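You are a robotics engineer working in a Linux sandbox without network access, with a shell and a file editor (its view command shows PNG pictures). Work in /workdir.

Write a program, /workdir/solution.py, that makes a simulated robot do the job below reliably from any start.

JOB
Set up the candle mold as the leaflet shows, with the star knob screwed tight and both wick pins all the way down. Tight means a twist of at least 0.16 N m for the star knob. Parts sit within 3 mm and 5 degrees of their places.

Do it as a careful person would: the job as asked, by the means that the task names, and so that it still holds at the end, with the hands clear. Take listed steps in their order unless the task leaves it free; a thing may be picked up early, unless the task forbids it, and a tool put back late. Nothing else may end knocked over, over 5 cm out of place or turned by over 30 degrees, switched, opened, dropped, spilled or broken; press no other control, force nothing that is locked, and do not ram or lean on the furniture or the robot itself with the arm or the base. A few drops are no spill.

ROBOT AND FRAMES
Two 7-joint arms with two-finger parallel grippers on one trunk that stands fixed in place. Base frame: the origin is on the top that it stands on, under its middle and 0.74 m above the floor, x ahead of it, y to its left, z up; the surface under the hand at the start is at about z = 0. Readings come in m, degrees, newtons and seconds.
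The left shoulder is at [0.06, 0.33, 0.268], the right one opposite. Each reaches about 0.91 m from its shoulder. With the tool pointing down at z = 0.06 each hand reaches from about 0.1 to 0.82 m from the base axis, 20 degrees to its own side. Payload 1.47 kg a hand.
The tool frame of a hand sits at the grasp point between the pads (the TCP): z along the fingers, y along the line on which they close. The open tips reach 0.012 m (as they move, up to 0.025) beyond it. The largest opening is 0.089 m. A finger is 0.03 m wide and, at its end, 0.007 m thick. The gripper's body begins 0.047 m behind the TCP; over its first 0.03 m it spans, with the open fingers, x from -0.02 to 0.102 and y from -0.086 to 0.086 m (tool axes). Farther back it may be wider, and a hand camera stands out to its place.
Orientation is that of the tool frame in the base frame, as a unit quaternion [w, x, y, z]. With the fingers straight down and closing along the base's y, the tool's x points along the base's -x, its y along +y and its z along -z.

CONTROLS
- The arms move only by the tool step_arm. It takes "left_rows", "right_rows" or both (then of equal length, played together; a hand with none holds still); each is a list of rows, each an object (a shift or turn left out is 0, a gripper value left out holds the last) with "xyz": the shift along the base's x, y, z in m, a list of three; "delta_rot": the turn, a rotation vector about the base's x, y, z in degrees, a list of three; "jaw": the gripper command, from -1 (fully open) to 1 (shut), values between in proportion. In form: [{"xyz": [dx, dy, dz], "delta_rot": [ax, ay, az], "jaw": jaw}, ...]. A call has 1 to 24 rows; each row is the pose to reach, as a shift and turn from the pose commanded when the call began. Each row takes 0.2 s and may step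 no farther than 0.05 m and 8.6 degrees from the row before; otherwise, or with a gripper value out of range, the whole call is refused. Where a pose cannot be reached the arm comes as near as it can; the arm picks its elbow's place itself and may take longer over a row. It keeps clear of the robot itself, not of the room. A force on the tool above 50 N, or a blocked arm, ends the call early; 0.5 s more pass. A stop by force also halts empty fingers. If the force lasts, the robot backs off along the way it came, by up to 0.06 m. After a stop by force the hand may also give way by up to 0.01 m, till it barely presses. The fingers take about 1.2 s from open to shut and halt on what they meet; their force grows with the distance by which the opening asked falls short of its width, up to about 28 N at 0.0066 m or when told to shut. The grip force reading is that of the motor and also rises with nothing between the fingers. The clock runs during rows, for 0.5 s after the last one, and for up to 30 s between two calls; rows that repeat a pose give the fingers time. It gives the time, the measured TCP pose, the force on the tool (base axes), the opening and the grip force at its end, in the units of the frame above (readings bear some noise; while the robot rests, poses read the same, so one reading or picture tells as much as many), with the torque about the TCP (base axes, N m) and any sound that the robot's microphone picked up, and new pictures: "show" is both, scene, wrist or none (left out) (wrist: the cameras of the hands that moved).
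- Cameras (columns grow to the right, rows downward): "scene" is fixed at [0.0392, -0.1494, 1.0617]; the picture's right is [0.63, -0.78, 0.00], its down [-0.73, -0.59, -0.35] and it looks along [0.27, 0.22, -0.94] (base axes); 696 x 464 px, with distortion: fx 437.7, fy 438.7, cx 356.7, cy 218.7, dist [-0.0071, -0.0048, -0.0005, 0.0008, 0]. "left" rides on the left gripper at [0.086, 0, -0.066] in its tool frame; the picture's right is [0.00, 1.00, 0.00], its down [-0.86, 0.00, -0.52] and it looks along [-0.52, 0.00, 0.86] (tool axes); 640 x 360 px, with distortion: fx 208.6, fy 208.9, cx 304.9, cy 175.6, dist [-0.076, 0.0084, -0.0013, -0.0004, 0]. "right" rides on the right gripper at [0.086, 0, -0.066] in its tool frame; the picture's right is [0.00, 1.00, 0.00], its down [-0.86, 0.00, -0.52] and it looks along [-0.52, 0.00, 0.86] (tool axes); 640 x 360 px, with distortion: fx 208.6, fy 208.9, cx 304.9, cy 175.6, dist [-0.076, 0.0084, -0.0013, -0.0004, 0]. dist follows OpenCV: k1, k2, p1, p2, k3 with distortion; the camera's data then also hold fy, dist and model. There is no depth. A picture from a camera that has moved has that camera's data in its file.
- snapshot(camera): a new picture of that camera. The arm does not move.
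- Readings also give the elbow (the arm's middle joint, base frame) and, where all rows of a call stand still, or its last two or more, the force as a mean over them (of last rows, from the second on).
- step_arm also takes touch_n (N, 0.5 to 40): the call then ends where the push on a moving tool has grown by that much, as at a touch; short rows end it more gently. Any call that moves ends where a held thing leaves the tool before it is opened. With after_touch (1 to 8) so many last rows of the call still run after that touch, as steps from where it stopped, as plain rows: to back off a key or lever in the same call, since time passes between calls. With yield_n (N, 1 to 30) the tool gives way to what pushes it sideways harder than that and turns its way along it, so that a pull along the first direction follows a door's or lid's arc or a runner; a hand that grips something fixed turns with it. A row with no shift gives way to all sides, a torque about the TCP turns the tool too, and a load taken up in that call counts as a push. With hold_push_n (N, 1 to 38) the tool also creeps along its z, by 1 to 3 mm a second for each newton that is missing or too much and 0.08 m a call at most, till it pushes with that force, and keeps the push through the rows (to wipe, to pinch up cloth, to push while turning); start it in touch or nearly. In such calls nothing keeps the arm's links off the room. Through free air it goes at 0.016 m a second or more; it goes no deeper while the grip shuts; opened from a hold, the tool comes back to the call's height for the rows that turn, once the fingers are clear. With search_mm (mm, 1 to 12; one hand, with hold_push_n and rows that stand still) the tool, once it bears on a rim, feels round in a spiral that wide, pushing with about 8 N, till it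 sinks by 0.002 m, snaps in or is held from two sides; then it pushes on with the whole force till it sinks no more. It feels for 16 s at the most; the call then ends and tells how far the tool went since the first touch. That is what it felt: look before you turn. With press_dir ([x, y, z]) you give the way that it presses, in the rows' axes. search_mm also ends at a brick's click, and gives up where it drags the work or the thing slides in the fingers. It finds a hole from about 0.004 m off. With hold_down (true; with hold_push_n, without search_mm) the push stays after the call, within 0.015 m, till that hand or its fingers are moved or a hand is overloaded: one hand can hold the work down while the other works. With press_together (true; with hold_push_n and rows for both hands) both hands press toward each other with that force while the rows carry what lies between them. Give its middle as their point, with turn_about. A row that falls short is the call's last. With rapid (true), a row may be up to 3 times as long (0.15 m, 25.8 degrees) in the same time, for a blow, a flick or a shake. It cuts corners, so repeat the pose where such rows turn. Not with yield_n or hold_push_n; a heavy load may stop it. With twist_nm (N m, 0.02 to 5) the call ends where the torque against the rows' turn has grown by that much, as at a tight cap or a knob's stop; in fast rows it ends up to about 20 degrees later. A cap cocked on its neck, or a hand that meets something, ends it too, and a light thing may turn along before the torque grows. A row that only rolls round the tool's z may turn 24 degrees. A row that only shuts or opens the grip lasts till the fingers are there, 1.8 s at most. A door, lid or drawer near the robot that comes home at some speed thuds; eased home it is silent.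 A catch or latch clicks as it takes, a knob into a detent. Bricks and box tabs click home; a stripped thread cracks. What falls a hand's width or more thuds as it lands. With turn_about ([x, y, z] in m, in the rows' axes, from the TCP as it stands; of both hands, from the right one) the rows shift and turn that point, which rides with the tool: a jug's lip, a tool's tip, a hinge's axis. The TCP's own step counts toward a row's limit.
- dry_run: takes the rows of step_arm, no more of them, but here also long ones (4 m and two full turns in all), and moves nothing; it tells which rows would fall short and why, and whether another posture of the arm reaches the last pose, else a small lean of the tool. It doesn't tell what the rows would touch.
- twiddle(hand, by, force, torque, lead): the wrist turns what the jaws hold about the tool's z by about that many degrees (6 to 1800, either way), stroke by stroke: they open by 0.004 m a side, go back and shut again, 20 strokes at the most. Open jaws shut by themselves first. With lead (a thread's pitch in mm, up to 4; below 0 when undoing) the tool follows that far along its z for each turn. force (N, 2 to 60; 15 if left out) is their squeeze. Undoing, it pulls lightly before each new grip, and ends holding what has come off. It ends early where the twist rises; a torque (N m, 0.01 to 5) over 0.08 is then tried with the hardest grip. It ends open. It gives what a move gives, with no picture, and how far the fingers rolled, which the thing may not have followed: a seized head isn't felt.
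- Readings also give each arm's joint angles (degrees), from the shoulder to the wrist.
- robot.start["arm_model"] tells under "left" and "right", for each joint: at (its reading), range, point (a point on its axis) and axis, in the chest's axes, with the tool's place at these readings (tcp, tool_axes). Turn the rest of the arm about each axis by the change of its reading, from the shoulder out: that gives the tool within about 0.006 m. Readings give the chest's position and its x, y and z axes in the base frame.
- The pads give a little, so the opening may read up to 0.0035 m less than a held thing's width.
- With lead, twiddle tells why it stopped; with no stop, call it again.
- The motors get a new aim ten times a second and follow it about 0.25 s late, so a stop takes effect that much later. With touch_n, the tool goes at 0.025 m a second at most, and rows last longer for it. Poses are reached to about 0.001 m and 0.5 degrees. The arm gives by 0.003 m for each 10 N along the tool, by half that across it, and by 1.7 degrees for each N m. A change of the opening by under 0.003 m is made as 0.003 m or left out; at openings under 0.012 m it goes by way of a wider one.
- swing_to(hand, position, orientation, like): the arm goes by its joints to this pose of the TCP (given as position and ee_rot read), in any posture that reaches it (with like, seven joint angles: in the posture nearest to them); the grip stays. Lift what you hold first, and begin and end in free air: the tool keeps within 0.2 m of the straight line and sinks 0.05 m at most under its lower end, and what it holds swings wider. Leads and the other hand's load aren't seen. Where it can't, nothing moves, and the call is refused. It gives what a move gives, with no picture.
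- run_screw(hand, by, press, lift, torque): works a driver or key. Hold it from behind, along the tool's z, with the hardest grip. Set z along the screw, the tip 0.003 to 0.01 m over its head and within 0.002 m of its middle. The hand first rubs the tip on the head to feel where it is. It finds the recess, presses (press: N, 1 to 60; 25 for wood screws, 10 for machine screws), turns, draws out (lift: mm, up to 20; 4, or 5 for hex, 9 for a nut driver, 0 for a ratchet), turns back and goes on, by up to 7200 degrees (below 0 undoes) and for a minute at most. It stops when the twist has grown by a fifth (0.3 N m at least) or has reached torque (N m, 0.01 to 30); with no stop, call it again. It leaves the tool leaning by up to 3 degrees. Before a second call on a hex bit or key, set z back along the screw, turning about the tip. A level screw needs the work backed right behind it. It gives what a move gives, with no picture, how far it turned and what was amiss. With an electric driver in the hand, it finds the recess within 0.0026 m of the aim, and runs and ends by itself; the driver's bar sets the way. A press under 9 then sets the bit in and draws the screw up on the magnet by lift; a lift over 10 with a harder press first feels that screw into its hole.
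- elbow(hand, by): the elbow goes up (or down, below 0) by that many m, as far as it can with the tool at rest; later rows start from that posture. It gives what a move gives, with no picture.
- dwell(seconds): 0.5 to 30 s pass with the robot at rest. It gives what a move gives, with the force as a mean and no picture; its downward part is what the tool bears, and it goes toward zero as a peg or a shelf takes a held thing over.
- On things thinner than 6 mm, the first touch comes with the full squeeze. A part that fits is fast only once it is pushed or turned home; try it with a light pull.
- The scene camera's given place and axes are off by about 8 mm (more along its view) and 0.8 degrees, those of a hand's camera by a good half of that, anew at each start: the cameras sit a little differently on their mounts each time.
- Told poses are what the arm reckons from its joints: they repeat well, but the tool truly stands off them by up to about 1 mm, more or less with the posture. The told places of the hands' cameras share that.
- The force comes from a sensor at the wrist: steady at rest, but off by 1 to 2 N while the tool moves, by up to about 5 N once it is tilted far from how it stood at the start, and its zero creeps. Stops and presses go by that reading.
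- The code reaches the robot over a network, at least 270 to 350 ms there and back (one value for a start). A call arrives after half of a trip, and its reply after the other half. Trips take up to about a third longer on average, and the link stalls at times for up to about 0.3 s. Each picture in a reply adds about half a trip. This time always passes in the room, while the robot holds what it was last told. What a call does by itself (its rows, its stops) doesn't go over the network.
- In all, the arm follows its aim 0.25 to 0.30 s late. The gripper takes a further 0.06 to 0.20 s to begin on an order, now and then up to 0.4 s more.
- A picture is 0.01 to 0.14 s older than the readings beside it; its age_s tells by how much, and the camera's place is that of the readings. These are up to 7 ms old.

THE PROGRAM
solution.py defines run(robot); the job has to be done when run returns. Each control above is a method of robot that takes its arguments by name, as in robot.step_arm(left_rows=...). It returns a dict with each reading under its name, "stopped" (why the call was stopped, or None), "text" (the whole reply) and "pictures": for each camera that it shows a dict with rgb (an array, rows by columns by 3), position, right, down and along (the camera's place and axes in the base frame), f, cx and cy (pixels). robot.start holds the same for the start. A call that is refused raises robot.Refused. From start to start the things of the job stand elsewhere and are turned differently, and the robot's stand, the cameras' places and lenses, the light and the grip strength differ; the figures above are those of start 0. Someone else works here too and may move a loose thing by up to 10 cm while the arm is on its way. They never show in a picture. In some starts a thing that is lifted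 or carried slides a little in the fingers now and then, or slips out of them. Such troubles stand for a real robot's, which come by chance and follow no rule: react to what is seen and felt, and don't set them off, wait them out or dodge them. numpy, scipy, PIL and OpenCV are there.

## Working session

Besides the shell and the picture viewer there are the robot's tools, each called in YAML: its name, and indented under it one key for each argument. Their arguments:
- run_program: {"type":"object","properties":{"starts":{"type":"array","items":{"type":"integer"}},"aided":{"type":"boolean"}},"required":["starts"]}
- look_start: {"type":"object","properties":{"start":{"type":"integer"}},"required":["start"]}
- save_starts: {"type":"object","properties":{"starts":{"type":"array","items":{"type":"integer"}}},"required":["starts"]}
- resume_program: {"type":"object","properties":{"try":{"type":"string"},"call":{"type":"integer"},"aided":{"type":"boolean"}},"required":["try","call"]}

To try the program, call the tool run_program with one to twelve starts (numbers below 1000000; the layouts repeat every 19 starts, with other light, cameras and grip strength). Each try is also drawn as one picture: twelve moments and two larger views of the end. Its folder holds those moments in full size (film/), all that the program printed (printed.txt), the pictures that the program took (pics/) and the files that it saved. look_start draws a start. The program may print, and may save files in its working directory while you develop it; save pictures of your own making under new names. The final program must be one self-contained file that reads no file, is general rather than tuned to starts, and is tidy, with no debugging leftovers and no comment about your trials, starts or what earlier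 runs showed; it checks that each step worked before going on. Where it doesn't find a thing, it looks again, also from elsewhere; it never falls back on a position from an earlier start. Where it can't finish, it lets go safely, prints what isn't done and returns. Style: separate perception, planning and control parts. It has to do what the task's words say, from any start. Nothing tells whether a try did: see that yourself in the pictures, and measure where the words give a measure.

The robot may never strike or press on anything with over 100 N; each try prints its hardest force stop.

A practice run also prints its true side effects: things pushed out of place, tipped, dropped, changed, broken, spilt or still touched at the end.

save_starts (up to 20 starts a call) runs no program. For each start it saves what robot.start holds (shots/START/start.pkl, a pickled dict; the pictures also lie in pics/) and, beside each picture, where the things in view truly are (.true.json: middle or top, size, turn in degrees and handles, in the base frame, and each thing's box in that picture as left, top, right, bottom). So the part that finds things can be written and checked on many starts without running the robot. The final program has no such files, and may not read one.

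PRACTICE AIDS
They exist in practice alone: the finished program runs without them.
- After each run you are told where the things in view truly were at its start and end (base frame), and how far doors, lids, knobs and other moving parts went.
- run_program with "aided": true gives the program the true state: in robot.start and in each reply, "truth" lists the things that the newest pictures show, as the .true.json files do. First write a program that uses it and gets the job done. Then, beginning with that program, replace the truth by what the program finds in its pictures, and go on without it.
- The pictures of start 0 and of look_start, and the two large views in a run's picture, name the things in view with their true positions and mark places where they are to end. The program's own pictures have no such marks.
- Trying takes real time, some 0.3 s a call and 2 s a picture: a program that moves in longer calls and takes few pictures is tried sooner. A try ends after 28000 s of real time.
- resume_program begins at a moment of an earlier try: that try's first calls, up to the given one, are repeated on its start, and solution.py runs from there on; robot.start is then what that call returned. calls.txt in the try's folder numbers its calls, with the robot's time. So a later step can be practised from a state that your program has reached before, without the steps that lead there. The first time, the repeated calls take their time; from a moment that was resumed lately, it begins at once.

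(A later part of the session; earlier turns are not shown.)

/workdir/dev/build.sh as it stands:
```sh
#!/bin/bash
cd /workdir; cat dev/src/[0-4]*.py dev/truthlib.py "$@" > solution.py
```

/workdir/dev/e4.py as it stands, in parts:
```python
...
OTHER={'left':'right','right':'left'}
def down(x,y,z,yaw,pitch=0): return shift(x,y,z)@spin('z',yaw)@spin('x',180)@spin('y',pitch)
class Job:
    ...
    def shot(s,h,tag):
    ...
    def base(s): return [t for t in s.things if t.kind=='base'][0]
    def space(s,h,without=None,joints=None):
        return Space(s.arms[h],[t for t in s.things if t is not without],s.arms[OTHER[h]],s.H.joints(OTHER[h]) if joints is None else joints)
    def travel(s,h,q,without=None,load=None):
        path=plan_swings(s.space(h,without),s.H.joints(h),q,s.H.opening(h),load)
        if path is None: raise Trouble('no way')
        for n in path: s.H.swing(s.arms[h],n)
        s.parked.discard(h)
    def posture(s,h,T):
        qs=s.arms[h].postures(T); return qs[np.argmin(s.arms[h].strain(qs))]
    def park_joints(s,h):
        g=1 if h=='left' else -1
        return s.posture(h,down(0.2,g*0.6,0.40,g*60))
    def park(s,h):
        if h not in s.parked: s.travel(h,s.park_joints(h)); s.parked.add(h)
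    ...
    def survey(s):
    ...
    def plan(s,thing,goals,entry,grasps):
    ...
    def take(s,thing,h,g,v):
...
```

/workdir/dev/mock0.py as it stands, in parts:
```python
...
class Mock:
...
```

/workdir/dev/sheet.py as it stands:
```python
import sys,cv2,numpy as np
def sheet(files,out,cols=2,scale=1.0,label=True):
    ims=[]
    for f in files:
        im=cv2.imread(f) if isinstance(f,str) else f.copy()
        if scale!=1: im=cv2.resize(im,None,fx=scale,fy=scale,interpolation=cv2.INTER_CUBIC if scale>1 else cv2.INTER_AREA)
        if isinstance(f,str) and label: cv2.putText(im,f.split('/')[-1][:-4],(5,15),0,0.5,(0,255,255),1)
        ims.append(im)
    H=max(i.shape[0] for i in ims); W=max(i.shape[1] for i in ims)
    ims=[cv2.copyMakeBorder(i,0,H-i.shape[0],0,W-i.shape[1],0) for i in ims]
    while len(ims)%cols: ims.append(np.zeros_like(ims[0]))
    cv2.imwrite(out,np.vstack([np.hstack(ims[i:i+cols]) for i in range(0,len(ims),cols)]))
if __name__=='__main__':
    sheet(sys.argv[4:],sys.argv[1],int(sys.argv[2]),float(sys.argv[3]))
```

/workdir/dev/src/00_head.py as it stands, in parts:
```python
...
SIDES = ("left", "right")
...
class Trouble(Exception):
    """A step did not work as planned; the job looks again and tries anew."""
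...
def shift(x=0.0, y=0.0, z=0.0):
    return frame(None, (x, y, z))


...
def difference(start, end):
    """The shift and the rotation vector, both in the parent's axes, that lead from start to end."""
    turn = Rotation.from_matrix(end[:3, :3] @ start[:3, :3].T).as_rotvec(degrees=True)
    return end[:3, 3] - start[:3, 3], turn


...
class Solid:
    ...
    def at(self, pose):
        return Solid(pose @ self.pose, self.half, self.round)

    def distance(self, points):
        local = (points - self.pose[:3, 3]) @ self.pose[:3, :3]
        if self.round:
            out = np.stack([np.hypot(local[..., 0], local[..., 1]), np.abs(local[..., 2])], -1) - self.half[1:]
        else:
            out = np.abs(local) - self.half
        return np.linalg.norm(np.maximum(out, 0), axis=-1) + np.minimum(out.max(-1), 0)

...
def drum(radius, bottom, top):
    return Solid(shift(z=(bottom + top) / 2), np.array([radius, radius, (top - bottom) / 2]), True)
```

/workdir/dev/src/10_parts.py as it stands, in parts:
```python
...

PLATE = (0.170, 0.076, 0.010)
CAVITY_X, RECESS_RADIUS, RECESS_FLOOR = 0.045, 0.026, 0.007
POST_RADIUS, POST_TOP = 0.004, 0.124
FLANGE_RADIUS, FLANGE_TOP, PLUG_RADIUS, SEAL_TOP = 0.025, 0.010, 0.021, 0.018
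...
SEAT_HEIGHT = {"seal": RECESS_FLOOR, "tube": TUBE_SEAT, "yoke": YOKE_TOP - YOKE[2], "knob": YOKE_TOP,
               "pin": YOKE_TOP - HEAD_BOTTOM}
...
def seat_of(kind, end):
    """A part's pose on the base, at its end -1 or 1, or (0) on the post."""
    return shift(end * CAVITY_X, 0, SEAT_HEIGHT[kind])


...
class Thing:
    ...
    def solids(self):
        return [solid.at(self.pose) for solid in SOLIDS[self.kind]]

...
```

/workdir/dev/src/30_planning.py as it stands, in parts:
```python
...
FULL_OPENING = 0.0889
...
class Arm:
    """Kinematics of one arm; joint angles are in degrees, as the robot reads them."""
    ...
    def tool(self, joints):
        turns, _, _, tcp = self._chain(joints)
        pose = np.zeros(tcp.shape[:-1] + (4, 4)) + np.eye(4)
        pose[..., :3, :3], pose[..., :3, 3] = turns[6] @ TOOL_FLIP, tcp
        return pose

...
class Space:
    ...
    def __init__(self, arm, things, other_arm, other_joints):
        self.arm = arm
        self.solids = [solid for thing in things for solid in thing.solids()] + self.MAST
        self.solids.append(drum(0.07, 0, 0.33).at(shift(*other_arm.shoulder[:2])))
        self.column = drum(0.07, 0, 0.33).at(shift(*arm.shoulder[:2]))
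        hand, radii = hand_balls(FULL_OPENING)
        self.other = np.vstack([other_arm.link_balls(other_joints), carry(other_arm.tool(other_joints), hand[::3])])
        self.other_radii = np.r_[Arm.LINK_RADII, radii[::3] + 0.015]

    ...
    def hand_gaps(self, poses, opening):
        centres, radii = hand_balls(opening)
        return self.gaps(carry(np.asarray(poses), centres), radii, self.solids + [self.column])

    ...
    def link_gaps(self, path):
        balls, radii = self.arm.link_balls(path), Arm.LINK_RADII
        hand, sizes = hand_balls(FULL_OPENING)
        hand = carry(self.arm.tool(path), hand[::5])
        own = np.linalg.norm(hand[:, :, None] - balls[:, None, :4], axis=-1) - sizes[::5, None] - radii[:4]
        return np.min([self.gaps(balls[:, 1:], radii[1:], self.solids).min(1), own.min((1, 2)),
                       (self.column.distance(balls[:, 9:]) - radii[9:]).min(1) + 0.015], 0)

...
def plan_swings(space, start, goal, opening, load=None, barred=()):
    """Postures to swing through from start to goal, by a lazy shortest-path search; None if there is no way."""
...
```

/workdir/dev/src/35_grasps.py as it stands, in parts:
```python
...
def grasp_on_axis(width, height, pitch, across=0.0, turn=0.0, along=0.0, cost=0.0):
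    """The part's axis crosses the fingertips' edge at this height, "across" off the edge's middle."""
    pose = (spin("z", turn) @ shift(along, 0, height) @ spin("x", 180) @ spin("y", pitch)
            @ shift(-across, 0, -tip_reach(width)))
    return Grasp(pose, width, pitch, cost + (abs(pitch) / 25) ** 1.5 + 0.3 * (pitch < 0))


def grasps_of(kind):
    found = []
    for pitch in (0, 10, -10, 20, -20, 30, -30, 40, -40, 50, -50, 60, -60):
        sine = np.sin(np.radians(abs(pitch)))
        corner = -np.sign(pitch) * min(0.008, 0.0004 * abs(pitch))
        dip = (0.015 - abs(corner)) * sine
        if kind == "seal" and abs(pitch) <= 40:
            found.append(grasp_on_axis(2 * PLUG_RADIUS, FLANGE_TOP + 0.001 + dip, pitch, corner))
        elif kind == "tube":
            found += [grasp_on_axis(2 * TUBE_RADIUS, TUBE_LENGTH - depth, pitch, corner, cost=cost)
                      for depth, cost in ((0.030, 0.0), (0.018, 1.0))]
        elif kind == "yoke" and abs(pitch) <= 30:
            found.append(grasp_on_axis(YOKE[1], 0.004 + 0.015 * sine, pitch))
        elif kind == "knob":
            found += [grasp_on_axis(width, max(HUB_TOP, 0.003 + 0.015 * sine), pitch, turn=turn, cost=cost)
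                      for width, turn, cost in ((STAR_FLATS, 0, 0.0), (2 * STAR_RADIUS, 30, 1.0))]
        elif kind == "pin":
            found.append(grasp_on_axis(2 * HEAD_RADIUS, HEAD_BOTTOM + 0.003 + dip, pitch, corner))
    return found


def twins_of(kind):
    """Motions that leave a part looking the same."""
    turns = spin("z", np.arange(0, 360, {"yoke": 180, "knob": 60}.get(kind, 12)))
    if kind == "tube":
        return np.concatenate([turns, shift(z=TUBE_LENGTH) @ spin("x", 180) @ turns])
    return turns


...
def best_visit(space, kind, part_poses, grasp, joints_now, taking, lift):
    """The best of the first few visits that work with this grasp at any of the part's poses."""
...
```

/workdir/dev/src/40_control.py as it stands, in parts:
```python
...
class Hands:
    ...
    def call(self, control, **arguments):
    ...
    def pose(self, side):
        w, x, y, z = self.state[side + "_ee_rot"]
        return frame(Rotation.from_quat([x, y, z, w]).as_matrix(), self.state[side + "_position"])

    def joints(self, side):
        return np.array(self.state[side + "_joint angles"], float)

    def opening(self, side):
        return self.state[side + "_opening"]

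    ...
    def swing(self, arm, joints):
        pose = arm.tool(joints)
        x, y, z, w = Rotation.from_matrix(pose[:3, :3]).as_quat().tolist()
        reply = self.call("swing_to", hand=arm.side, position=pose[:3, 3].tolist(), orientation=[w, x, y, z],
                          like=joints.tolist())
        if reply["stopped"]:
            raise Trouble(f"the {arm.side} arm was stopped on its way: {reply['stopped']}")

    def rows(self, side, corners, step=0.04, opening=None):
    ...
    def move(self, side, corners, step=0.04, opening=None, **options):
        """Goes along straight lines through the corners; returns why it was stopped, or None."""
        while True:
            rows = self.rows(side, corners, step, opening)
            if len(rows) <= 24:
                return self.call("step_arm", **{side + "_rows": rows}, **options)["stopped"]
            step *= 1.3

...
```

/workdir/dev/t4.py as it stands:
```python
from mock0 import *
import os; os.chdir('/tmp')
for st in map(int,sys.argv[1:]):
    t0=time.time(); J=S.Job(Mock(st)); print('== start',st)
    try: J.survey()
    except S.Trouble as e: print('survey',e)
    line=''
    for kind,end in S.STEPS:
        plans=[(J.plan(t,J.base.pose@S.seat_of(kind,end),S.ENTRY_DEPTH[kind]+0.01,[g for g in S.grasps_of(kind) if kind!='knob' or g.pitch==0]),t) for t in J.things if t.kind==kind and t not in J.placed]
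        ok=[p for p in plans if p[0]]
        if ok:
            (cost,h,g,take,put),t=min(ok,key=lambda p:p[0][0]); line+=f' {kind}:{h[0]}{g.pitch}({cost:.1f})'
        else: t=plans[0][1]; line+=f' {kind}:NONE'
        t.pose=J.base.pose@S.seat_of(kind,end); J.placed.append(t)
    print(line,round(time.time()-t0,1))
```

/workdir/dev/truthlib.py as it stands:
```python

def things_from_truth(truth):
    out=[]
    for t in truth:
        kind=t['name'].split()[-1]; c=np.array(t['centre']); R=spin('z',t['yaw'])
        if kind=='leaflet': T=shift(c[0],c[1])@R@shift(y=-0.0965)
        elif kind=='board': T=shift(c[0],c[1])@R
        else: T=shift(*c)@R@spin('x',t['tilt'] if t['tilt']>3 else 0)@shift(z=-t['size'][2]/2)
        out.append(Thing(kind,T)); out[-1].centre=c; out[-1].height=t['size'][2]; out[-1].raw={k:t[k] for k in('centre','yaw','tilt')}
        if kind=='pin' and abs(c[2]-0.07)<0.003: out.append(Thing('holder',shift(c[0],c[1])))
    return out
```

run_program:
  starts: [5,7,10]
  aided: true

```text
start 5: the program crashed; ended at 121 s after 64 calls; force stops 0; side effects: none; picture: runs/007_start5/film.png
truly, at the start (base frame, m): mold base middle [0.52, 0.053, 0.062], turned -177.0 degrees; mold seal middle [0.683, 0.095, 0.018], turned 180.0 degrees; mold tube middle [0.77, 0.035, 0.052], turned 180.0 degrees; wick pin middle [0.681, 0.027, 0.07], turned 180.0 degrees; mold seal middle [0.317, 0.095, 0.018], turned 180.0 degrees; mold tube middle [0.224, 0.114, 0.052], turned 38.0 degrees; wick pin middle [0.319, 0.027, 0.07], turned 180.0 degrees; mold yoke middle [0.725, -0.032, 0.018], turned 180.0 degrees; star knob middle [0.243, -0.039, 0.021], turned -128.0 degrees; candle mold leaflet middle [0.581, -0.221, 0.133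], turned 169.0 degrees; star knob board middle [0.275, 0.04, 0.025], turned 180.0 degrees
truly, at the end (base frame, m): mold base middle [0.52, 0.053, 0.062], turned -177.0 degrees; mold seal middle [0.687, 0.096, 0.018], turned 178.0 degrees; mold tube middle [0.77, 0.035, 0.052], turned 180.0 degrees; wick pin middle [0.681, 0.027, 0.07], turned 180.0 degrees; mold seal middle [0.565, 0.056, 0.019], turned -55.0 degrees; mold tube middle [0.224, 0.114, 0.052], turned 38.0 degrees; wick pin middle [0.319, 0.027, 0.07], turned -180.0 degrees; mold yoke middle [0.725, -0.032, 0.018], turned 180.0 degrees; star knob middle [0.243, -0.039, 0.021], turned -128.0 degrees; yoke board middle [0.725, 0.04, 0.025], turned 180.0 degrees; candle mold leaflet middle [0.581, -0.221, 0.133], turned 169.0 degrees; star knob board middle [0.275, 0.04, 0.025], turned 180.0 degrees
seal -1 right pitch 0 cost 1.5 t 48.5
   at 67.3 [0.3163, 0.0948, 0.0439] [0.2, -0.1, -0.1] [0.01, 0.03, 0.0] 0.06 
   shut 69.6 [0.3164, 0.0948, 0.0444] [0.1, 0.1, 0.3] [-0.01, 0.0, 0.0] 0.0387 
   in hand [ 0.9 -0.5  0.3] 0 0.0387
   in hand [-0.6  0.4 -0.4] 0 0.0387
   ready 81.2 [0.5647, 0.0552, 0.0488] [0.2, 0.2, -0.4] [-0.02, 0.03, 0.0] 0.0387 
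   seat z 0.0416
   down 83.3 [0.5652, 0.0554, 0.0454] [0.4, 0.1, 0.3] [0.02, 0.01, 0.01] 0.0387 
    {'centre': [0.565, 0.056, 0.019], 'yaw': -56.0, 'tilt': 0}
   push 5 85.6 [0.5655, 0.0556, 0.0454] [-1.2, -0.8, 4.1] [-0.11, 0.05, -0.02] 0.0387 
   push 10 87.4 [0.5656, 0.0557, 0.0454] [-3.9, -3.3, 10.1] [-0.15, 0.08, -0.05] 0.0387 
   push 20 89.1 [0.5663, 0.0559, 0.0436] [-7.6, -6.5, 18.4] [-0.22, 0.18, 0.03] 0.0393 
   push 30 90.8 [0.5664, 0.0564, 0.0434] [-13.5, -9.3, 29.4] [-0.3, 0.28, -0.03] 0.0393 
    {'centre': [0.566, 0.057, 0.019], 'yaw': -56.0, 'tilt': 1}
    {'centre': [0.565, 0.056, 0.019], 'yaw': -55.0, 'tilt': 0} [0.52  0.053 0.   ] -177.0
seal 1 left pitch 10 cost 1.2 t 97.2
   at 116.3 [0.6826, 0.0955, 0.0468] [0.2, 0.1, 0.0] [-0.02, 0.03, -0.01] 0.06 
   shut 118.5 [0.6842, 0.0957, 0.0504] [-1.3, 1.1, 4.8] [0.12, -0.05, 0.03] 0.0375 
   in hand [-6.4 -3.8 54.7] 0 0.0
lost

start 7: the program crashed; ended at 244 s after 110 calls; force stops 0; side effects: mold tube1 is still touched; picture: runs/007_start7/film.png
truly, at the start (base frame, m): mold base middle [0.25, 0.12, 0.062], turned -63.0 degrees; mold seal middle [0.205, 0.283, 0.018], turned -90.0 degrees; mold tube middle [0.265, 0.37, 0.052], turned -90.0 degrees; wick pin middle [0.273, 0.281, 0.07], turned -90.0 degrees; mold seal middle [0.177, -0.169, 0.018], turned -154.0 degrees; mold tube middle [0.252, -0.175, 0.052], turned 81.0 degrees; wick pin middle [0.271, -0.081, 0.07], turned -90.0 degrees; mold yoke middle [0.332, 0.325, 0.018], turned -90.0 degrees; star knob middle [0.224, -0.094, 0.021], turned -164.0 degrees; star knob board middle [0.26, -0.125, 0.025], turned -90.0 degrees; candle mold leaflet middle [0.505, 0.151, 0.133], turned -83.0 degrees; yoke board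 middle [0.26, 0.325, 0.025], turned -90.0 degrees
truly, at the end (base frame, m): mold base middle [0.25, 0.12, 0.062], turned -63.0 degrees; mold seal middle [0.205, 0.283, 0.018], turned -90.0 degrees; mold tube middle [0.231, 0.161, 0.053], turned -52.0 degrees; wick pin middle [0.271, 0.279, 0.07], turned -92.0 degrees; mold seal middle [0.162, -0.178, 0.018], turned -149.0 degrees; mold tube middle [0.229, -0.093, 0.14], turned -112.0 degrees; wick pin middle [0.248, -0.083, 0.07], turned -96.0 degrees; mold yoke middle [0.251, 0.12, 0.095], turned -63.0 degrees; star knob middle [0.205, -0.098, 0.021], turned -160.0 degrees; star knob board middle [0.241, -0.127, 0.025], turned -85.0 degrees; candle mold leaflet middle [0.505, 0.151, 0.133], turned -83.0 degrees
  push 20 143.9 [0.2303, 0.1624, 0.0834] [-2.3, -3.6, 12.4] [-0.15, 0.05, 0.02] 0.0479 
   push 30 145.6 [0.2301, 0.1636, 0.0661] [-2.2, -1.3, 12.6] [-0.12, -0.04, 0.0] 0.0479 
    {'centre': [0.231, 0.161, 0.053], 'yaw': -52.0, 'tilt': 0}
    {'centre': [0.231, 0.161, 0.053], 'yaw': -52.0, 'tilt': 0} [0.25 0.12 0.  ] -63.0
tube 1 left pitch 0 cost 0.8 t 151.3
   at 169.3 [0.2516, -0.175, 0.0878] [0.3, 0.3, -0.1] [-0.04, 0.05, 0.01] 0.0669 
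   shut 171.6 [0.2516, -0.1747, 0.0875] [0.2, 0.3, 0.2] [-0.04, 0.02, 0.01] 0.049 
   in hand [0.3 0.  0.8] 0 0.049
trouble swing_to was refused: it found no way there; nothing moved
tube 1 left pitch 0 cost 0.6 t 173.0
trouble moved
tube 1 left pitch 0 cost 0.5 t 178.6
trouble moved
yoke 0 right pitch 0 cost 2.8 t 180.9
   at 199.3 [0.3329, 0.3251, 0.0385] [-0.2, 0.7, 0.3] [-0.09, -0.02, 0.0] 0.0376 
   shut 200.9 [0.3329, 0.3251, 0.0386] [0.0, 0.7, 0.3] [-0.11, -0.02, 0.01] 0.0201 
   in hand [ 0.3  0.5 -0.8] 0 0.0201
   in hand [ 0.  -0.7  1.7] 0 0.0201
   ready 208.8 [0.2508, 0.1196, 0.1523] [-0.3, 0.5, -0.8] [-0.05, -0.05, 0.0] 0.0201 
   seat z 0.1259
   down 214.4 [0.2506, 0.1202, 0.1289] [-0.2, 0.0, -0.9] [-0.03, -0.07, 0.0] 0.0201 
   down 216.9 [0.2501, 0.1196, 0.1216] [-0.1, 0.9, -0.9] [-0.06, -0.04, 0.0] 0.0201 
    {'centre': [0.25, 0.119, 0.101], 'yaw': -63.0, 'tilt': 0}
   push 5 219.1 [0.2505, 0.1201, 0.1185] [-0.3, -1.8, 5.1] [0.01, 0.02, 0.03] 0.0201 
   push 10 220.7 [0.2508, 0.1202, 0.1182] [-1.0, -3.7, 8.7] [0.03, 0.02, 0.04] 0.0201 
   push 20 222.4 [0.2506, 0.1206, 0.114] [-2.8, -7.2, 16.9] [-0.16, -0.01, 0.01] 0.0201 
   push 30 224.1 [0.2499, 0.1224, 0.1041] [-5.2, -6.4, 20.1] [-0.18, -0.01, 0.01] 0.0198 
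    {'centre': [0.251, 0.12, 0.095], 'yaw': -63.0, 'tilt': 7}
    {'centre': [0.251, 0.12, 0.095], 'yaw': -63.0, 'tilt': 7} [0.25 0.12 0.  ] -63.0
knob 0 left pitch 0 cost 1.2 t 231.2
trouble moved
Traceback (most recent call last):
  File "solution.py", line 757, in run
    def run(robot): Job(robot).run()
                    ~~~~~~~~~~~~~~^^
  File "solution.py", line 752, in run
    (cost,h,g,take,put),t=min([p for p in plans if p[0]],key=lambda p:p[0][0])
                          ~~~^^^^^^^^^^^^^^^^^^^^^^^^^^^^^^^^^^^^^^^^^^^^^^^^^
ValueError: min() iterable argument is empty

start 10: the program crashed; ended at 70 s after 33 calls; force stops 0; side effects: none; picture: runs/007_start10/film.png
truly, at the start (base frame, m): mold base middle [0.26, 0.125, 0.062], turned -113.0 degrees; mold seal middle [0.205, 0.283, 0.018], turned -90.0 degrees; mold tube middle [0.265, 0.37, 0.052], turned -90.0 degrees; wick pin middle [0.273, 0.281, 0.07], turned -90.0 degrees; mold seal middle [0.363, -0.201, 0.016], turned 103.0 degrees; mold tube middle [0.246, -0.267, 0.024], turned -179.0 degrees; wick pin middle [0.271, -0.081, 0.07], turned -90.0 degrees; mold yoke middle [0.332, 0.325, 0.018], turned -90.0 degrees; star knob middle [0.169, -0.191, 0.021], turned 149.0 degrees; candle mold leaflet middle [0.518, 0.163, 0.133], turned -89.0 degrees; star knob board middle [0.26, -0.125, 0.025], turned -90.0 degrees; yoke board middle [0.26, 0.325, 0.025], turned -90.0 degrees
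truly, at the end (base frame, m): mold base middle [0.26, 0.125, 0.062], turned -113.0 degrees; mold seal middle [0.205, 0.283, 0.018], turned -90.0 degrees; mold tube middle [0.265, 0.37, 0.052], turned -90.0 degrees; wick pin middle [0.273, 0.281, 0.07], turned -90.0 degrees; mold seal middle [0.372, -0.192, 0.014], turned 95.0 degrees; mold tube middle [0.246, -0.267, 0.024], turned -179.0 degrees; wick pin middle [0.271, -0.081, 0.07], turned -90.0 degrees; mold yoke middle [0.332, 0.325, 0.018], turned -90.0 degrees; star knob middle [0.169, -0.191, 0.021], turned 150.0 degrees; star knob board middle [0.26, -0.125, 0.025], turned -90.0 degrees; candle mold leaflet middle [0.518, 0.163, 0.133], turned -89.0 degrees
seal -1 right pitch 10 cost 1.5 t 48.4
   at 65.7 [0.3606, -0.2016, 0.0432] [0.2, 0.0, 0.1] [-0.01, 0.04, 0.02] 0.0601 
   shut 68.0 [0.3625, -0.2005, 0.0492] [-2.0, 0.4, 12.8] [0.13, -0.21, 0.04] 0.02 
   in hand [-9.6 18.2 44.4] 13 0.0
lost
```

```bash
cd /workdir; head -48 runs/007_start7/printed.txt | cut -c1-150; ls runs/007_start5/pics/*.png | tr '\n' ' '
```

```text
seal -1 right pitch 10 cost 2.1 t 47.6
trouble swing_to was refused: it found no way there; nothing moved
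seal -1 right pitch 10 cost 1.9 t 63.9
trouble swing_to was refused: it found no way there; nothing moved
seal -1 right pitch 10 cost 1.9 t 63.9
trouble swing_to was refused: it found no way there; nothing moved
seal 1 right pitch 0 cost 1.6 t 63.9
trouble swing_to was refused: it found no way there; nothing moved
seal 1 right pitch 0 cost 1.6 t 63.9
trouble swing_to was refused: it found no way there; nothing moved
seal 1 right pitch 0 cost 1.6 t 63.9
trouble swing_to was refused: it found no way there; nothing moved
tube -1 right pitch 10 cost 1.0 t 63.9
   at 122.3 [0.2652, 0.3705, 0.0883] [-0.3, 0.2, 0.3] [-0.01, -0.05, -0.02] 0.0669 
   shut 124.5 [0.2653, 0.3703, 0.0881] [-0.2, 0.3, 0.2] [-0.02, -0.02, 0.0] 0.0483 
   in hand [-0.8  0.2  0.4] 0 0.0483
   in hand [ 0.8 -0.8  0.1] 0 0.0483
   ready 134.3 [0.2302, 0.16, 0.1076] [-0.1, 0.5, -1.0] [-0.04, -0.02, 0.0] 0.0483 
   seat z 0.0957
   down 138.4 [0.2301, 0.1604, 0.092] [-0.3, 0.3, -0.8] [-0.02, -0.05, 0.01] 0.0483 
    {'centre': [0.23, 0.16, 0.055], 'yaw': -51.0, 'tilt': 1}
   push 5 140.6 [0.2306, 0.1616, 0.0891] [-1.5, -2.9, 6.9] [-0.07, -0.02, -0.03] 0.0483 
   push 10 142.2 [0.2306, 0.1616, 0.0891] [-1.6, -4.4, 10.4] [-0.13, 0.02, -0.01] 0.0483 
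   push 20 143.9 [0.2303, 0.1624, 0.0834] [-2.3, -3.6, 12.4] [-0.15, 0.05, 0.02] 0.0479 
   push 30 145.6 [0.2301, 0.1636, 0.0661] [-2.2, -1.3, 12.6] [-0.12, -0.04, 0.0] 0.0479 
    {'centre': [0.231, 0.161, 0.053], 'yaw': -52.0, 'tilt': 0}
    {'centre': [0.231, 0.161, 0.053], 'yaw': -52.0, 'tilt': 0} [0.25 0.12 0.  ] -63.0
tube 1 left pitch 0 cost 0.8 t 151.3
   at 169.3 [0.2516, -0.175, 0.0878] [0.3, 0.3, -0.1] [-0.04, 0.05, 0.01] 0.0669 
   shut 171.6 [0.2516, -0.1747, 0.0875] [0.2, 0.3, 0.2] [-0.04, 0.02, 0.01] 0.049 
   in hand [0.3 0.  0.8] 0 0.049
trouble swing_to was refused: it found no way there; nothing moved
tube 1 left pitch 0 cost 0.6 t 173.0
trouble moved
tube 1 left pitch 0 cost 0.5 t 178.6
trouble moved
yoke 0 right pitch 0 cost 2.8 t 180.9
   at 199.3 [0.3329, 0.3251, 0.0385] [-0.2, 0.7, 0.3] [-0.09, -0.02, 0.0] 0.0376 
   shut 200.9 [0.3329, 0.3251, 0.0386] [0.0, 0.7, 0.3] [-0.11, -0.02, 0.01] 0.0201 
   in hand [ 0.3  0.5 -0.8] 0 0.0201
   in hand [ 0.  -0.7  1.7] 0 0.0201
   ready 208.8 [0.2508, 0.1196, 0.1523] [-0.3, 0.5, -0.8] [-0.05, -0.05, 0.0] 0.0201 
   seat z 0.1259
   down 214.4 [0.2506, 0.1202, 0.1289] [-0.2, 0.0, -0.9] [-0.03, -0.07, 0.0] 0.0201 
   down 216.9 [0.2501, 0.1196, 0.1216] [-0.1, 0.9, -0.9] [-0.06, -0.04, 0.0] 0.0201 
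    {'centre': [0.25, 0.119, 0.101], 'yaw': -63.0, 'tilt': 0}
   push 5 219.1 [0.2505, 0.1201, 0.1185] [-0.3, -1.8, 5.1] [0.01, 0.02, 0.03] 0.0201 
   push 10 220.7 [0.2508, 0.1202, 0.1182] [-1.0, -3.7, 8.7] [0.03, 0.02, 0.04] 0.0201 
runs/007_start5/pics/000_left.png runs/007_start5/pics/000_right.png runs/007_start5/pics/000_scene.png runs/007_start5/pics/005_right.png runs/007_start5/pics/008_right.png runs/007_start5/pics/011_right.png runs/007_start5/pics/013_right.png runs/007_start5/pics/016_right.png runs/007_start5/pics/021_left.png runs/007_start5/pics/024_left.png runs/007_start5/pics/026_left.png runs/007_start5/pics/029_left.png runs/007_start5/pics/031_left.png runs/007_start5/pics/038_right.png runs/007_start5/pics/041_right.png runs/007_start5/pics/046_right.png runs/007_start5/pics/050_right.png runs/007_start5/pics/052_right.png runs/007_start5/pics/056_right.png runs/007_start5/pics/063_right.png runs/007_start5/pics/066_right.png runs/007_start5/pics/069_right.png runs/007_start5/pics/076_left.png runs/007_start5/pics/078_left.png runs/007_start5/pics/083_left.png 
```

```bash
cd /workdir; sed -n 28,48p runs/007_start7/calls.txt | tr '\n' ';'; cat > dev/t5.py <<'E'
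from mock0 import *
import os; os.chdir('/tmp'); np.set_printoptions(precision=3,suppress=True,linewidth=200)
M=Mock(7); J=S.Job(M); J.survey()
o=M.swing_to
def sw(hand,position,orientation,like):
    a=M.q[hand]; b=np.array(like); path=np.linspace(a,b,30); sp=J.space(hand)
    tcp=J.arms[hand].tool(path)[:,:3,3]
    print(hand,a.round(0),b.round(0),np.array(position),'link',sp.link_gaps(path).min().round(3),'hand',sp.hand_gaps(J.arms[hand].tool(path),0.089).min(0)[[1,-1,-2,-3,-4,-5]]); return o(hand,position,orientation,like)
M.swing_to=sw
kind,end='seal',-1
plans=[(J.plan(t,J.base.pose@S.seat_of(kind,end),0.013,S.grasps_of(kind)),t) for t in J.things if t.kind==kind]
(cost,h,g,take,put),t=min([p for p in plans if p[0]],key=lambda p:p[0][0]); print(t.pose[:3,3])
J.park('left'); J.travel(h,take.joints)
print(M.start['arm_model']['right']['range'])
E
cd dev; python3 t5.py; cd ..; P=runs/007_start5/pics; python3 dev/sheet.py /tmp/a.png 3 1.0 $P/005_right.png $P/008_right.png $P/052_right.png $P/056_right.png $P/063_right.png $P/066_right.png
```

```text
28 117.2 s snapshot;29 119.4 s step_arm;30 119.7 s snapshot;31 122.3 s step_arm;32 124.5 s step_arm;33 127.0 s step_arm;34 127.3 s snapshot;35 130.9 s swing_to;36 131.2 s snapshot;37 132.8 s step_arm;38 133.1 s snapshot;39 134.3 s step_arm;40 138.4 s step_arm;41 138.7 s snapshot;42 140.6 s step_arm;43 142.2 s step_arm;44 143.9 s step_arm;45 145.6 s step_arm;46 145.8 s snapshot;47 148.5 s step_arm;48 149.6 s step_arm;[0.205 0.283 0.009]
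left [ 46. -35.   7. 153.   4.  62. 102.] [-49. -32.  -9. 117.  -5.  94.   3.] [0.2 0.6 0.4] link 0.03 hand [0.03 0.03 0.03 0.03 0.03 0.03]
right [-49. -32.  -9. 117.  -5.  94.   3.] [ 11. -10.   0.  95.   0.  95.  24.] [ 0.463 -0.248  0.426] link 0.03 hand [0.03 0.03 0.03 0.03 0.03 0.03]
right [ 11. -10.   0.  95.   0.  95.  24.] [ 70.  27.  10.  93. -13.  54.  45.] [0.2   0.278 0.175] link 0.011 hand [-0.008  0.03  -0.006  0.03   0.03   0.03 ]
[[-175.0, 175.0], [-116.0, 118.0], [-175.0, 175.0], [-3.0, 181.0], [-175.0, 175.0], [-95.0, 178.0], [-175.0, 175.0]]
```

View /tmp/a.png

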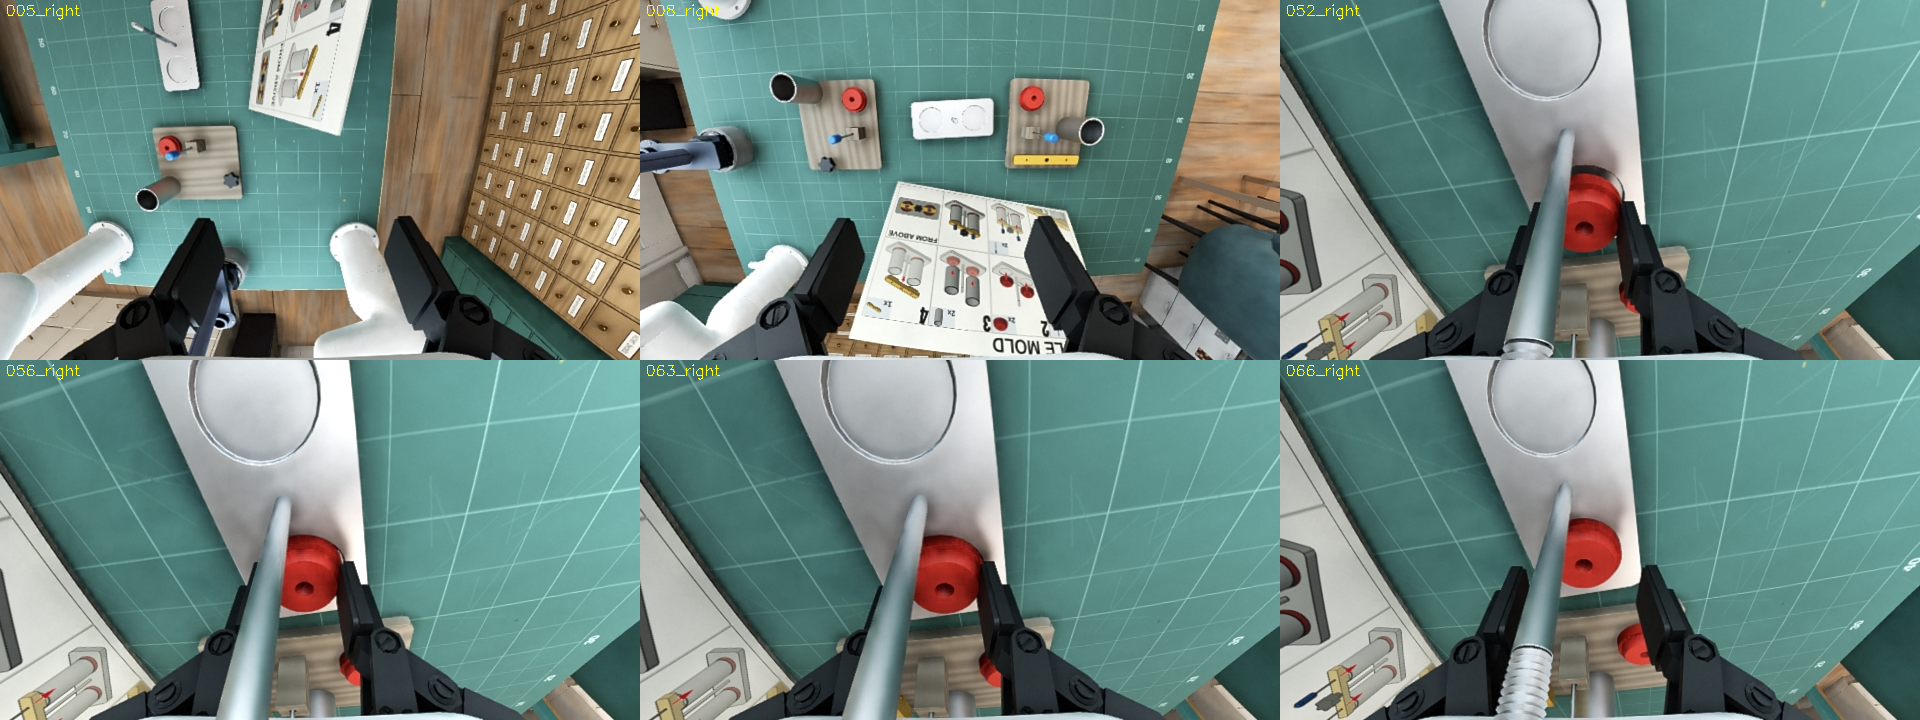

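```bash
cd /workdir; cat > dev/e5.py <<'E'

def run(robot):
    J=Job(robot); H=J.H; out=[]
    H.call('step_arm',**{h+'_rows':[{'xyz':[0,0,(0.38-H.pose(h)[2,3])*k/3]} for k in (1,2,3)] for h in SIDES})
    J.park('right'); J.park('left')
    def probe(h,centre,az,z,yaw,pitch,tag):
        rs=np.arange(0.30,0.069,-0.01); P=H.pose(h); rows=[]
        for r in rs:
            T=down(centre[0]+r*np.cos(np.radians(az)),centre[1]+r*np.sin(np.radians(az)),z,yaw,pitch); w,t=difference(P,T); rows.append({'xyz':w.tolist(),'delta_rot':t.tolist()})
        o=robot.dry_run(**{h+'_rows':rows}); out.append((tag,h,centre,az,z,yaw,pitch,H.joints('left'),H.joints('right'),o['text'],{k:v for k,v in o.items() if k!='text'}))
    for yaw in (0,-60,60,120):
        J.travel('right',J.posture('right',down(0.33,0.18,0.25,yaw)))
        for z in (0.045,0.11,0.18,0.26):
            probe('right',(0.06,0.33),-18,z,yaw,0,'other')
        probe('right',(0.0,0.0),20,0.1,yaw,0,'mast'); probe('right',(0.0,0.0),20,0.25,yaw,0,'mast')
    J.park('right')
    for yaw in (0,-90,90):
        J.travel('left',J.posture('left',down(0.38,0.25,0.25,yaw)))
        for z in (0.045,0.18):
            for pitch in (0,15,-15):
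                probe('left',(0.06,0.33),-18,z,yaw,pitch,'own')
    pickle.dump(out,open('dry.pkl','wb')); print(out[0][-2:])
E
dev/build.sh dev/e4.py dev/e5.py
```

```text
(no output)
```

run_program:
  starts: [7]
  aided: true

```text
start 7: the program ran to its end; ended at 52 s after 55 calls; force stops 0; side effects: none; picture: runs/008_start7/film.png
truly, at the start (base frame, m): mold base middle [0.25, 0.12, 0.062], turned -63.0 degrees; mold seal middle [0.205, 0.283, 0.018], turned -90.0 degrees; mold tube middle [0.265, 0.37, 0.052], turned -90.0 degrees; wick pin middle [0.273, 0.281, 0.07], turned -90.0 degrees; mold seal middle [0.177, -0.169, 0.018], turned -154.0 degrees; mold tube middle [0.252, -0.175, 0.052], turned 81.0 degrees; wick pin middle [0.271, -0.081, 0.07], turned -90.0 degrees; mold yoke middle [0.332, 0.325, 0.018], turned -90.0 degrees; star knob middle [0.224, -0.094, 0.021], turned -164.0 degrees; star knob board middle [0.26, -0.125, 0.025], turned -90.0 degrees; candle mold leaflet middle [0.505, 0.151, 0.133], turned -83.0 degrees; yoke board middle [0.26, 0.325, 0.025], turned -90.0 degrees
truly, at the end (base frame, m): mold base middle [0.25, 0.12, 0.062], turned -63.0 degrees; mold seal middle [0.205, 0.283, 0.018], turned -90.0 degrees; mold tube middle [0.265, 0.37, 0.052], turned -90.0 degrees; wick pin middle [0.273, 0.281, 0.07], turned -90.0 degrees; mold seal middle [0.177, -0.169, 0.018], turned -154.0 degrees; mold tube middle [0.252, -0.175, 0.052], turned 81.0 degrees; mold yoke middle [0.332, 0.325, 0.018], turned -90.0 degrees; candle mold leaflet middle [0.505, 0.151, 0.133], turned -83.0 degrees; yoke board middle [0.26, 0.325, 0.025], turned -90.0 degrees
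('right hand would fall short: row 14, 15, 16, 17, 18, 19, 20, 21, 22, 23, 24 (row 14: the arm would meet the other arm; short by 0.005 m and 0.0 degrees; no clear posture reaches the last pose from here)', {'stopped': None, 'right hand would fall short': 'row 14, 15, 16, 17, 18, 19, 20, 21, 22, 23, 24 (row 14: the arm would meet the other arm; short by 0.005 m and 0.0 degrees; no clear posture reaches the last pose from here)', 'truth': [{'name': 'mold base', 'centre': [0.25, 0.12, 0.062], 'size': [0.17, 0.076, 0.124], 'yaw': -63.0, 'tilt': 0, 'foot_top_z': [0.0, 0.124]}, {'name': 'mold seal', 'centre': [0.205, 0.283, 0.018], 'size': [0.05, 0.05, 0.018], 'yaw': -90.0, 'tilt': 0, 'foot_top_z': [0.009, 0.027]}, {'name': 'mold tube', 'centre': [0.265, 0.37, 0.052], 'size': [0.049, 0.049, 0.085], 'yaw': -90.0, 'tilt': 0, 'foot_top_z': [0.009, 0.094]}, {'name': 'wick pin', 'centre': [0.273, 0.281, 0.07], 'size': [0.014, 0.014, 0.118], 'yaw': -90.0, 'tilt': 1, 'foot_top_z': [0.011, 0.129]}, {'name': 'mold seal', 'centre': [0.177, -0.169, 0.018], 'size': [0.05, 0.05, 0.018], 'yaw': -154.0, 'tilt': 0, 'foot_top_z': [0.009, 0.027]}, {'name': 'mold tube', 'centre': [0.252, -0.175, 0.052], 'size': [0.049, 0.049, 0.085], 'yaw': 81.0, 'tilt': 0, 'foot_top_z': [0.009, 0.094]}, {'name': 'wick pin', 'centre': [0.271, -0.081, 0.07], 'size': [0.014, 0.014, 0.118], 'yaw': -90.0, 'tilt': 1, 'foot_top_z': [0.011, 0.129]}, {'name': 'mold yoke', 'centre': [0.332, 0.325, 0.018], 'size': [0.146, 0.02, 0.018], 'yaw': -90.0, 'tilt': 0, 'foot_top_z': [0.009, 0.027]}, {'name': 'star knob', 'centre': [0.224, -0.094, 0.021], 'size': [0.036, 0.032, 0.023], 'yaw': -164.0, 'tilt': 0, 'foot_top_z': [0.009, 0.032]}, {'name': 'candle mold leaflet', 'centre': [0.505, 0.151, 0.133], 'size': [0.42, 0.193, 0.265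], 'yaw': -83.0, 'tilt': 0, 'foot_top_z': [0.0, 0.265]}, {'name': 'yoke board', 'centre': [0.26, 0.325, 0.025], 'size': [0.17, 0.19, 0.049], 'yaw': -90.0, 'tilt': 0, 'foot_top_z': [0.0, 0.049]}, {'name': 'star knob board', 'centre': [0.26, -0.125, 0.025], 'size': [0.17, 0.19, 0.049], 'yaw': -90.0, 'tilt': 0, 'foot_top_z': [0.0, 0.049]}], 'pictures': {}})
```

```bash
cd /workdir; python3 - <<'E'
import pickle,re
for tag,h,c,az,z,yaw,pitch,ql,qr,text,_ in pickle.load(open('runs/008_start7/dry.pkl','rb')):
    m=re.search(r'\(row (\d+): (.*?); short by ([\d.]+) m and ([\d.]+)',text)
    print(tag,'z',z,'yaw',yaw,'p',pitch,('r=%.3f %s'%(0.31-0.01*int(m[1])+float(m[3]),m[2][:50])) if m else text[:60])
print(ql,qr)
E
```

```text
other z 0.045 yaw 0 p 0 r=0.175 the arm would meet the other arm
other z 0.11 yaw 0 p 0 r=0.167 the arm would meet the other arm
other z 0.18 yaw 0 p 0 r=0.182 the arm would meet the other arm
other z 0.26 yaw 0 p 0 r=0.153 the arm would meet the other arm
mast z 0.1 yaw 0 p 0 every row is in reach
mast z 0.25 yaw 0 p 0 every row is in reach
other z 0.045 yaw -60 p 0 r=0.175 the arm would meet the other arm
other z 0.11 yaw -60 p 0 r=0.167 the arm would meet the other arm
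other z 0.18 yaw -60 p 0 r=0.185 the arm would meet the other arm
other z 0.26 yaw -60 p 0 r=0.185 the arm would meet the other arm
mast z 0.1 yaw -60 p 0 r=0.088 the arm would meet the robot's body
mast z 0.25 yaw -60 p 0 every row is in reach
other z 0.045 yaw 60 p 0 r=0.175 the arm would meet the other arm
other z 0.11 yaw 60 p 0 r=0.167 the arm would meet the other arm
other z 0.18 yaw 60 p 0 r=0.184 the arm would meet the other arm
other z 0.26 yaw 60 p 0 r=0.176 the arm would meet the other arm
mast z 0.1 yaw 60 p 0 every row is in reach
mast z 0.25 yaw 60 p 0 every row is in reach
other z 0.045 yaw 120 p 0 r=0.175 the arm would meet the other arm
other z 0.11 yaw 120 p 0 r=0.172 the arm would meet the other arm
other z 0.18 yaw 120 p 0 r=0.185 the arm would meet the other arm
other z 0.26 yaw 120 p 0 r=0.185 the arm would meet the other arm
mast z 0.1 yaw 120 p 0 r=0.088 the arm would meet the robot's body
mast z 0.25 yaw 120 p 0 every row is in reach
own z 0.045 yaw 0 p 0 r=0.171 joint 2, 4 at its end (1 is at the shoulder)
own z 0.045 yaw 0 p 15 r=0.246 the arm would meet the robot's body
own z 0.045 yaw 0 p -15 r=0.108 the arm would meet the robot's body
own z 0.18 yaw 0 p 0 r=0.125 the arm would meet the robot's body
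own z 0.18 yaw 0 p 15 r=0.150 the arm would meet the robot's body
own z 0.18 yaw 0 p -15 r=0.104 the arm would meet the robot's body
own z 0.045 yaw -90 p 0 r=0.171 joint 2, 4 at its end (1 is at the shoulder)
own z 0.045 yaw -90 p 15 r=0.185 joint 4 at its end (1 is at the shoulder)
own z 0.045 yaw -90 p -15 r=0.145 the arm would meet the robot's body
own z 0.18 yaw -90 p 0 r=0.145 the arm would meet the robot's body
own z 0.18 yaw -90 p 15 r=0.150 the arm would meet the robot's body
own z 0.18 yaw -90 p -15 r=0.136 the arm would meet the robot's body
own z 0.045 yaw 90 p 0 r=0.180 joint 4 at its end (1 is at the shoulder)
own z 0.045 yaw 90 p 15 r=0.145 the arm would meet the robot's body
own z 0.045 yaw 90 p -15 r=0.185 joint 4 at its end (1 is at the shoulder)
own z 0.18 yaw 90 p 0 r=0.145 the arm would meet the robot's body
own z 0.18 yaw 90 p 15 r=0.136 the arm would meet the robot's body
own z 0.18 yaw 90 p -15 r=0.150 the arm would meet the robot's body
[ 12.1 -28.3   1.7 139.9   0.7  68.5 103.5] [-47.9 -32.2  -9.7 117.4  -5.2  94.3   3.5]
```

```bash
cd /workdir; python3 - <<'E'
p='dev/src/30_planning.py'; s=open(p).read()
s=s.replace("""        self.solids.append(drum(0.07, 0, 0.33).at(shift(*other_arm.shoulder[:2])))
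        self.column = drum(0.07, 0, 0.33).at(shift(*arm.shoulder[:2]))""","""        self.solids.append(drum(0.09, 0, 0.33).at(shift(*other_arm.shoulder[:2])))
        self.column = drum(0.09, 0, 0.33).at(shift(*arm.shoulder[:2]))""")
s=s.replace("np.r_[Arm.LINK_RADII, radii[::3] + 0.015]","np.r_[Arm.LINK_RADII, radii[::3]] + 0.06")
s=s.replace("(self.column.distance(balls[:, 9:]) - radii[9:]).min(1) + 0.015]","(self.column.distance(balls[:, 9:]) - radii[9:]).min(1) + 0.03]")
open(p,'w').write(s)
p='dev/src/35_grasps.py'; s=open(p).read()
s=s.replace("grasp_on_axis(2 * PLUG_RADIUS, FLANGE_TOP + 0.001 + dip, pitch, corner)","grasp_on_axis(2 * FLANGE_RADIUS, 0.003 + dip, pitch, corner)")
open(p,'w').write(s)
p='dev/e4.py'; s=open(p).read()
s=s.replace("""        path=plan_swings(s.space(h,without),s.H.joints(h),q,s.H.opening(h),load)
        if path is None: raise Trouble('no way')
        for n in path: s.H.swing(s.arms[h],n)
        s.parked.discard(h)""","""        barred=[]; s.parked.discard(h)
        for k in range(4):
            path=plan_swings(s.space(h,without),s.H.joints(h),q,s.H.opening(h),load,barred)
            if path is None: raise Trouble('no way')
            try:
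                for n in path: a=s.H.joints(h); s.H.swing(s.arms[h],n)
                return
            except Trouble as e: print('refused',h,a.tolist(),n.round(1).tolist(),e); barred.append((a,n))
        raise Trouble('no way')""")
open(p,'w').write(s)
p='dev/src/10_parts.py'; s=open(p).read()
s=s.replace("PLATE = (0.170, 0.076, 0.010)","PLATE = (0.170, 0.076, 0.012)").replace("0.045, 0.026, 0.007","0.045, 0.026, 0.010")
open(p,'w').write(s)
E
cat > dev/e6.py <<'E'

def run(robot):
    J=Job(robot); H=J.H; J.survey(); jobs=[]
    for t in [t for t in J.things if t.kind in SEAT_HEIGHT]:
        best=None
        for g in sorted(grasps_of(t.kind),key=lambda g:g.cost):
            if best and g.cost+0.5>best[0]: break
            for h in SIDES:
                v=best_visit(J.space(h,t,J.park_joints(OTHER[h])),t.kind,t.pose@twins_of(t.kind),g,H.joints(h),True,0.05 if t.kind=='pin' else 0.02)
                if v and (best is None or v.cost+g.cost<best[0]): best=(v.cost+g.cost,h,g,v,t)
        if best: jobs.append(best)
        else: print('no plan',t.kind,t.pose[:3,3])
    for cost,h,g,v,t in sorted(jobs,key=lambda j:j[1]):
        try:
            J.park(OTHER[h]); J.travel(h,v.joints); was=np.array([u.pose[:3,3] for u in J.things]); J.shot(h,t.kind+' hover')
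            if np.abs(was-np.array([u.pose[:3,3] for u in J.things])[:len(was)]).max()>0.005: print('moved',t.kind); continue
            if t.kind in('knob','pin') or t.tilt>3:
                H.move(h,[v.way_in[1]],opening=g.wide); J.shot(h,t.kind+' near'); e=np.linalg.norm(H.pose(h)[:3,3]-v.way_in[1][:3,3])
                if e>0.002: print('short',t.kind,e)
                H.move(h,[v.way_in[0]],opening=FULL_OPENING)
        except Trouble as e: print(t.kind,e)
E
dev/build.sh dev/e4.py dev/e6.py; cd dev; python3 t4.py 0 7 8 10 18
```

```text
== start 0
 seal:NONE seal:NONE tube:r10(1.5) tube:r-40(5.8) yoke:l0(3.2) knob:r0(6.0) pin:r0(1.7) pin:r0(1.7) 35.4
== start 7
 seal:NONE seal:NONE tube:r0(1.4) tube:r10(1.5) yoke:r0(3.2) knob:l0(1.1) pin:r0(1.6) pin:r0(1.7) 36.1
== start 8
 seal:NONE seal:NONE tube:r10(1.5) tube:r-40(6.1) yoke:r0(3.3) knob:l0(1.2) pin:r0(1.6) pin:r0(1.7) 39.0
== start 10
 seal:NONE seal:NONE tube:r10(1.5) tube:l-60(6.8) yoke:l0(3.2) knob:r0(6.0) pin:r0(1.7) pin:r0(1.9) 28.1
== start 18
 seal:NONE seal:NONE tube:r0(1.4) tube:r10(1.5) yoke:r0(3.2) knob:NONE pin:r0(1.7) pin:r0(1.7) 31.6
```

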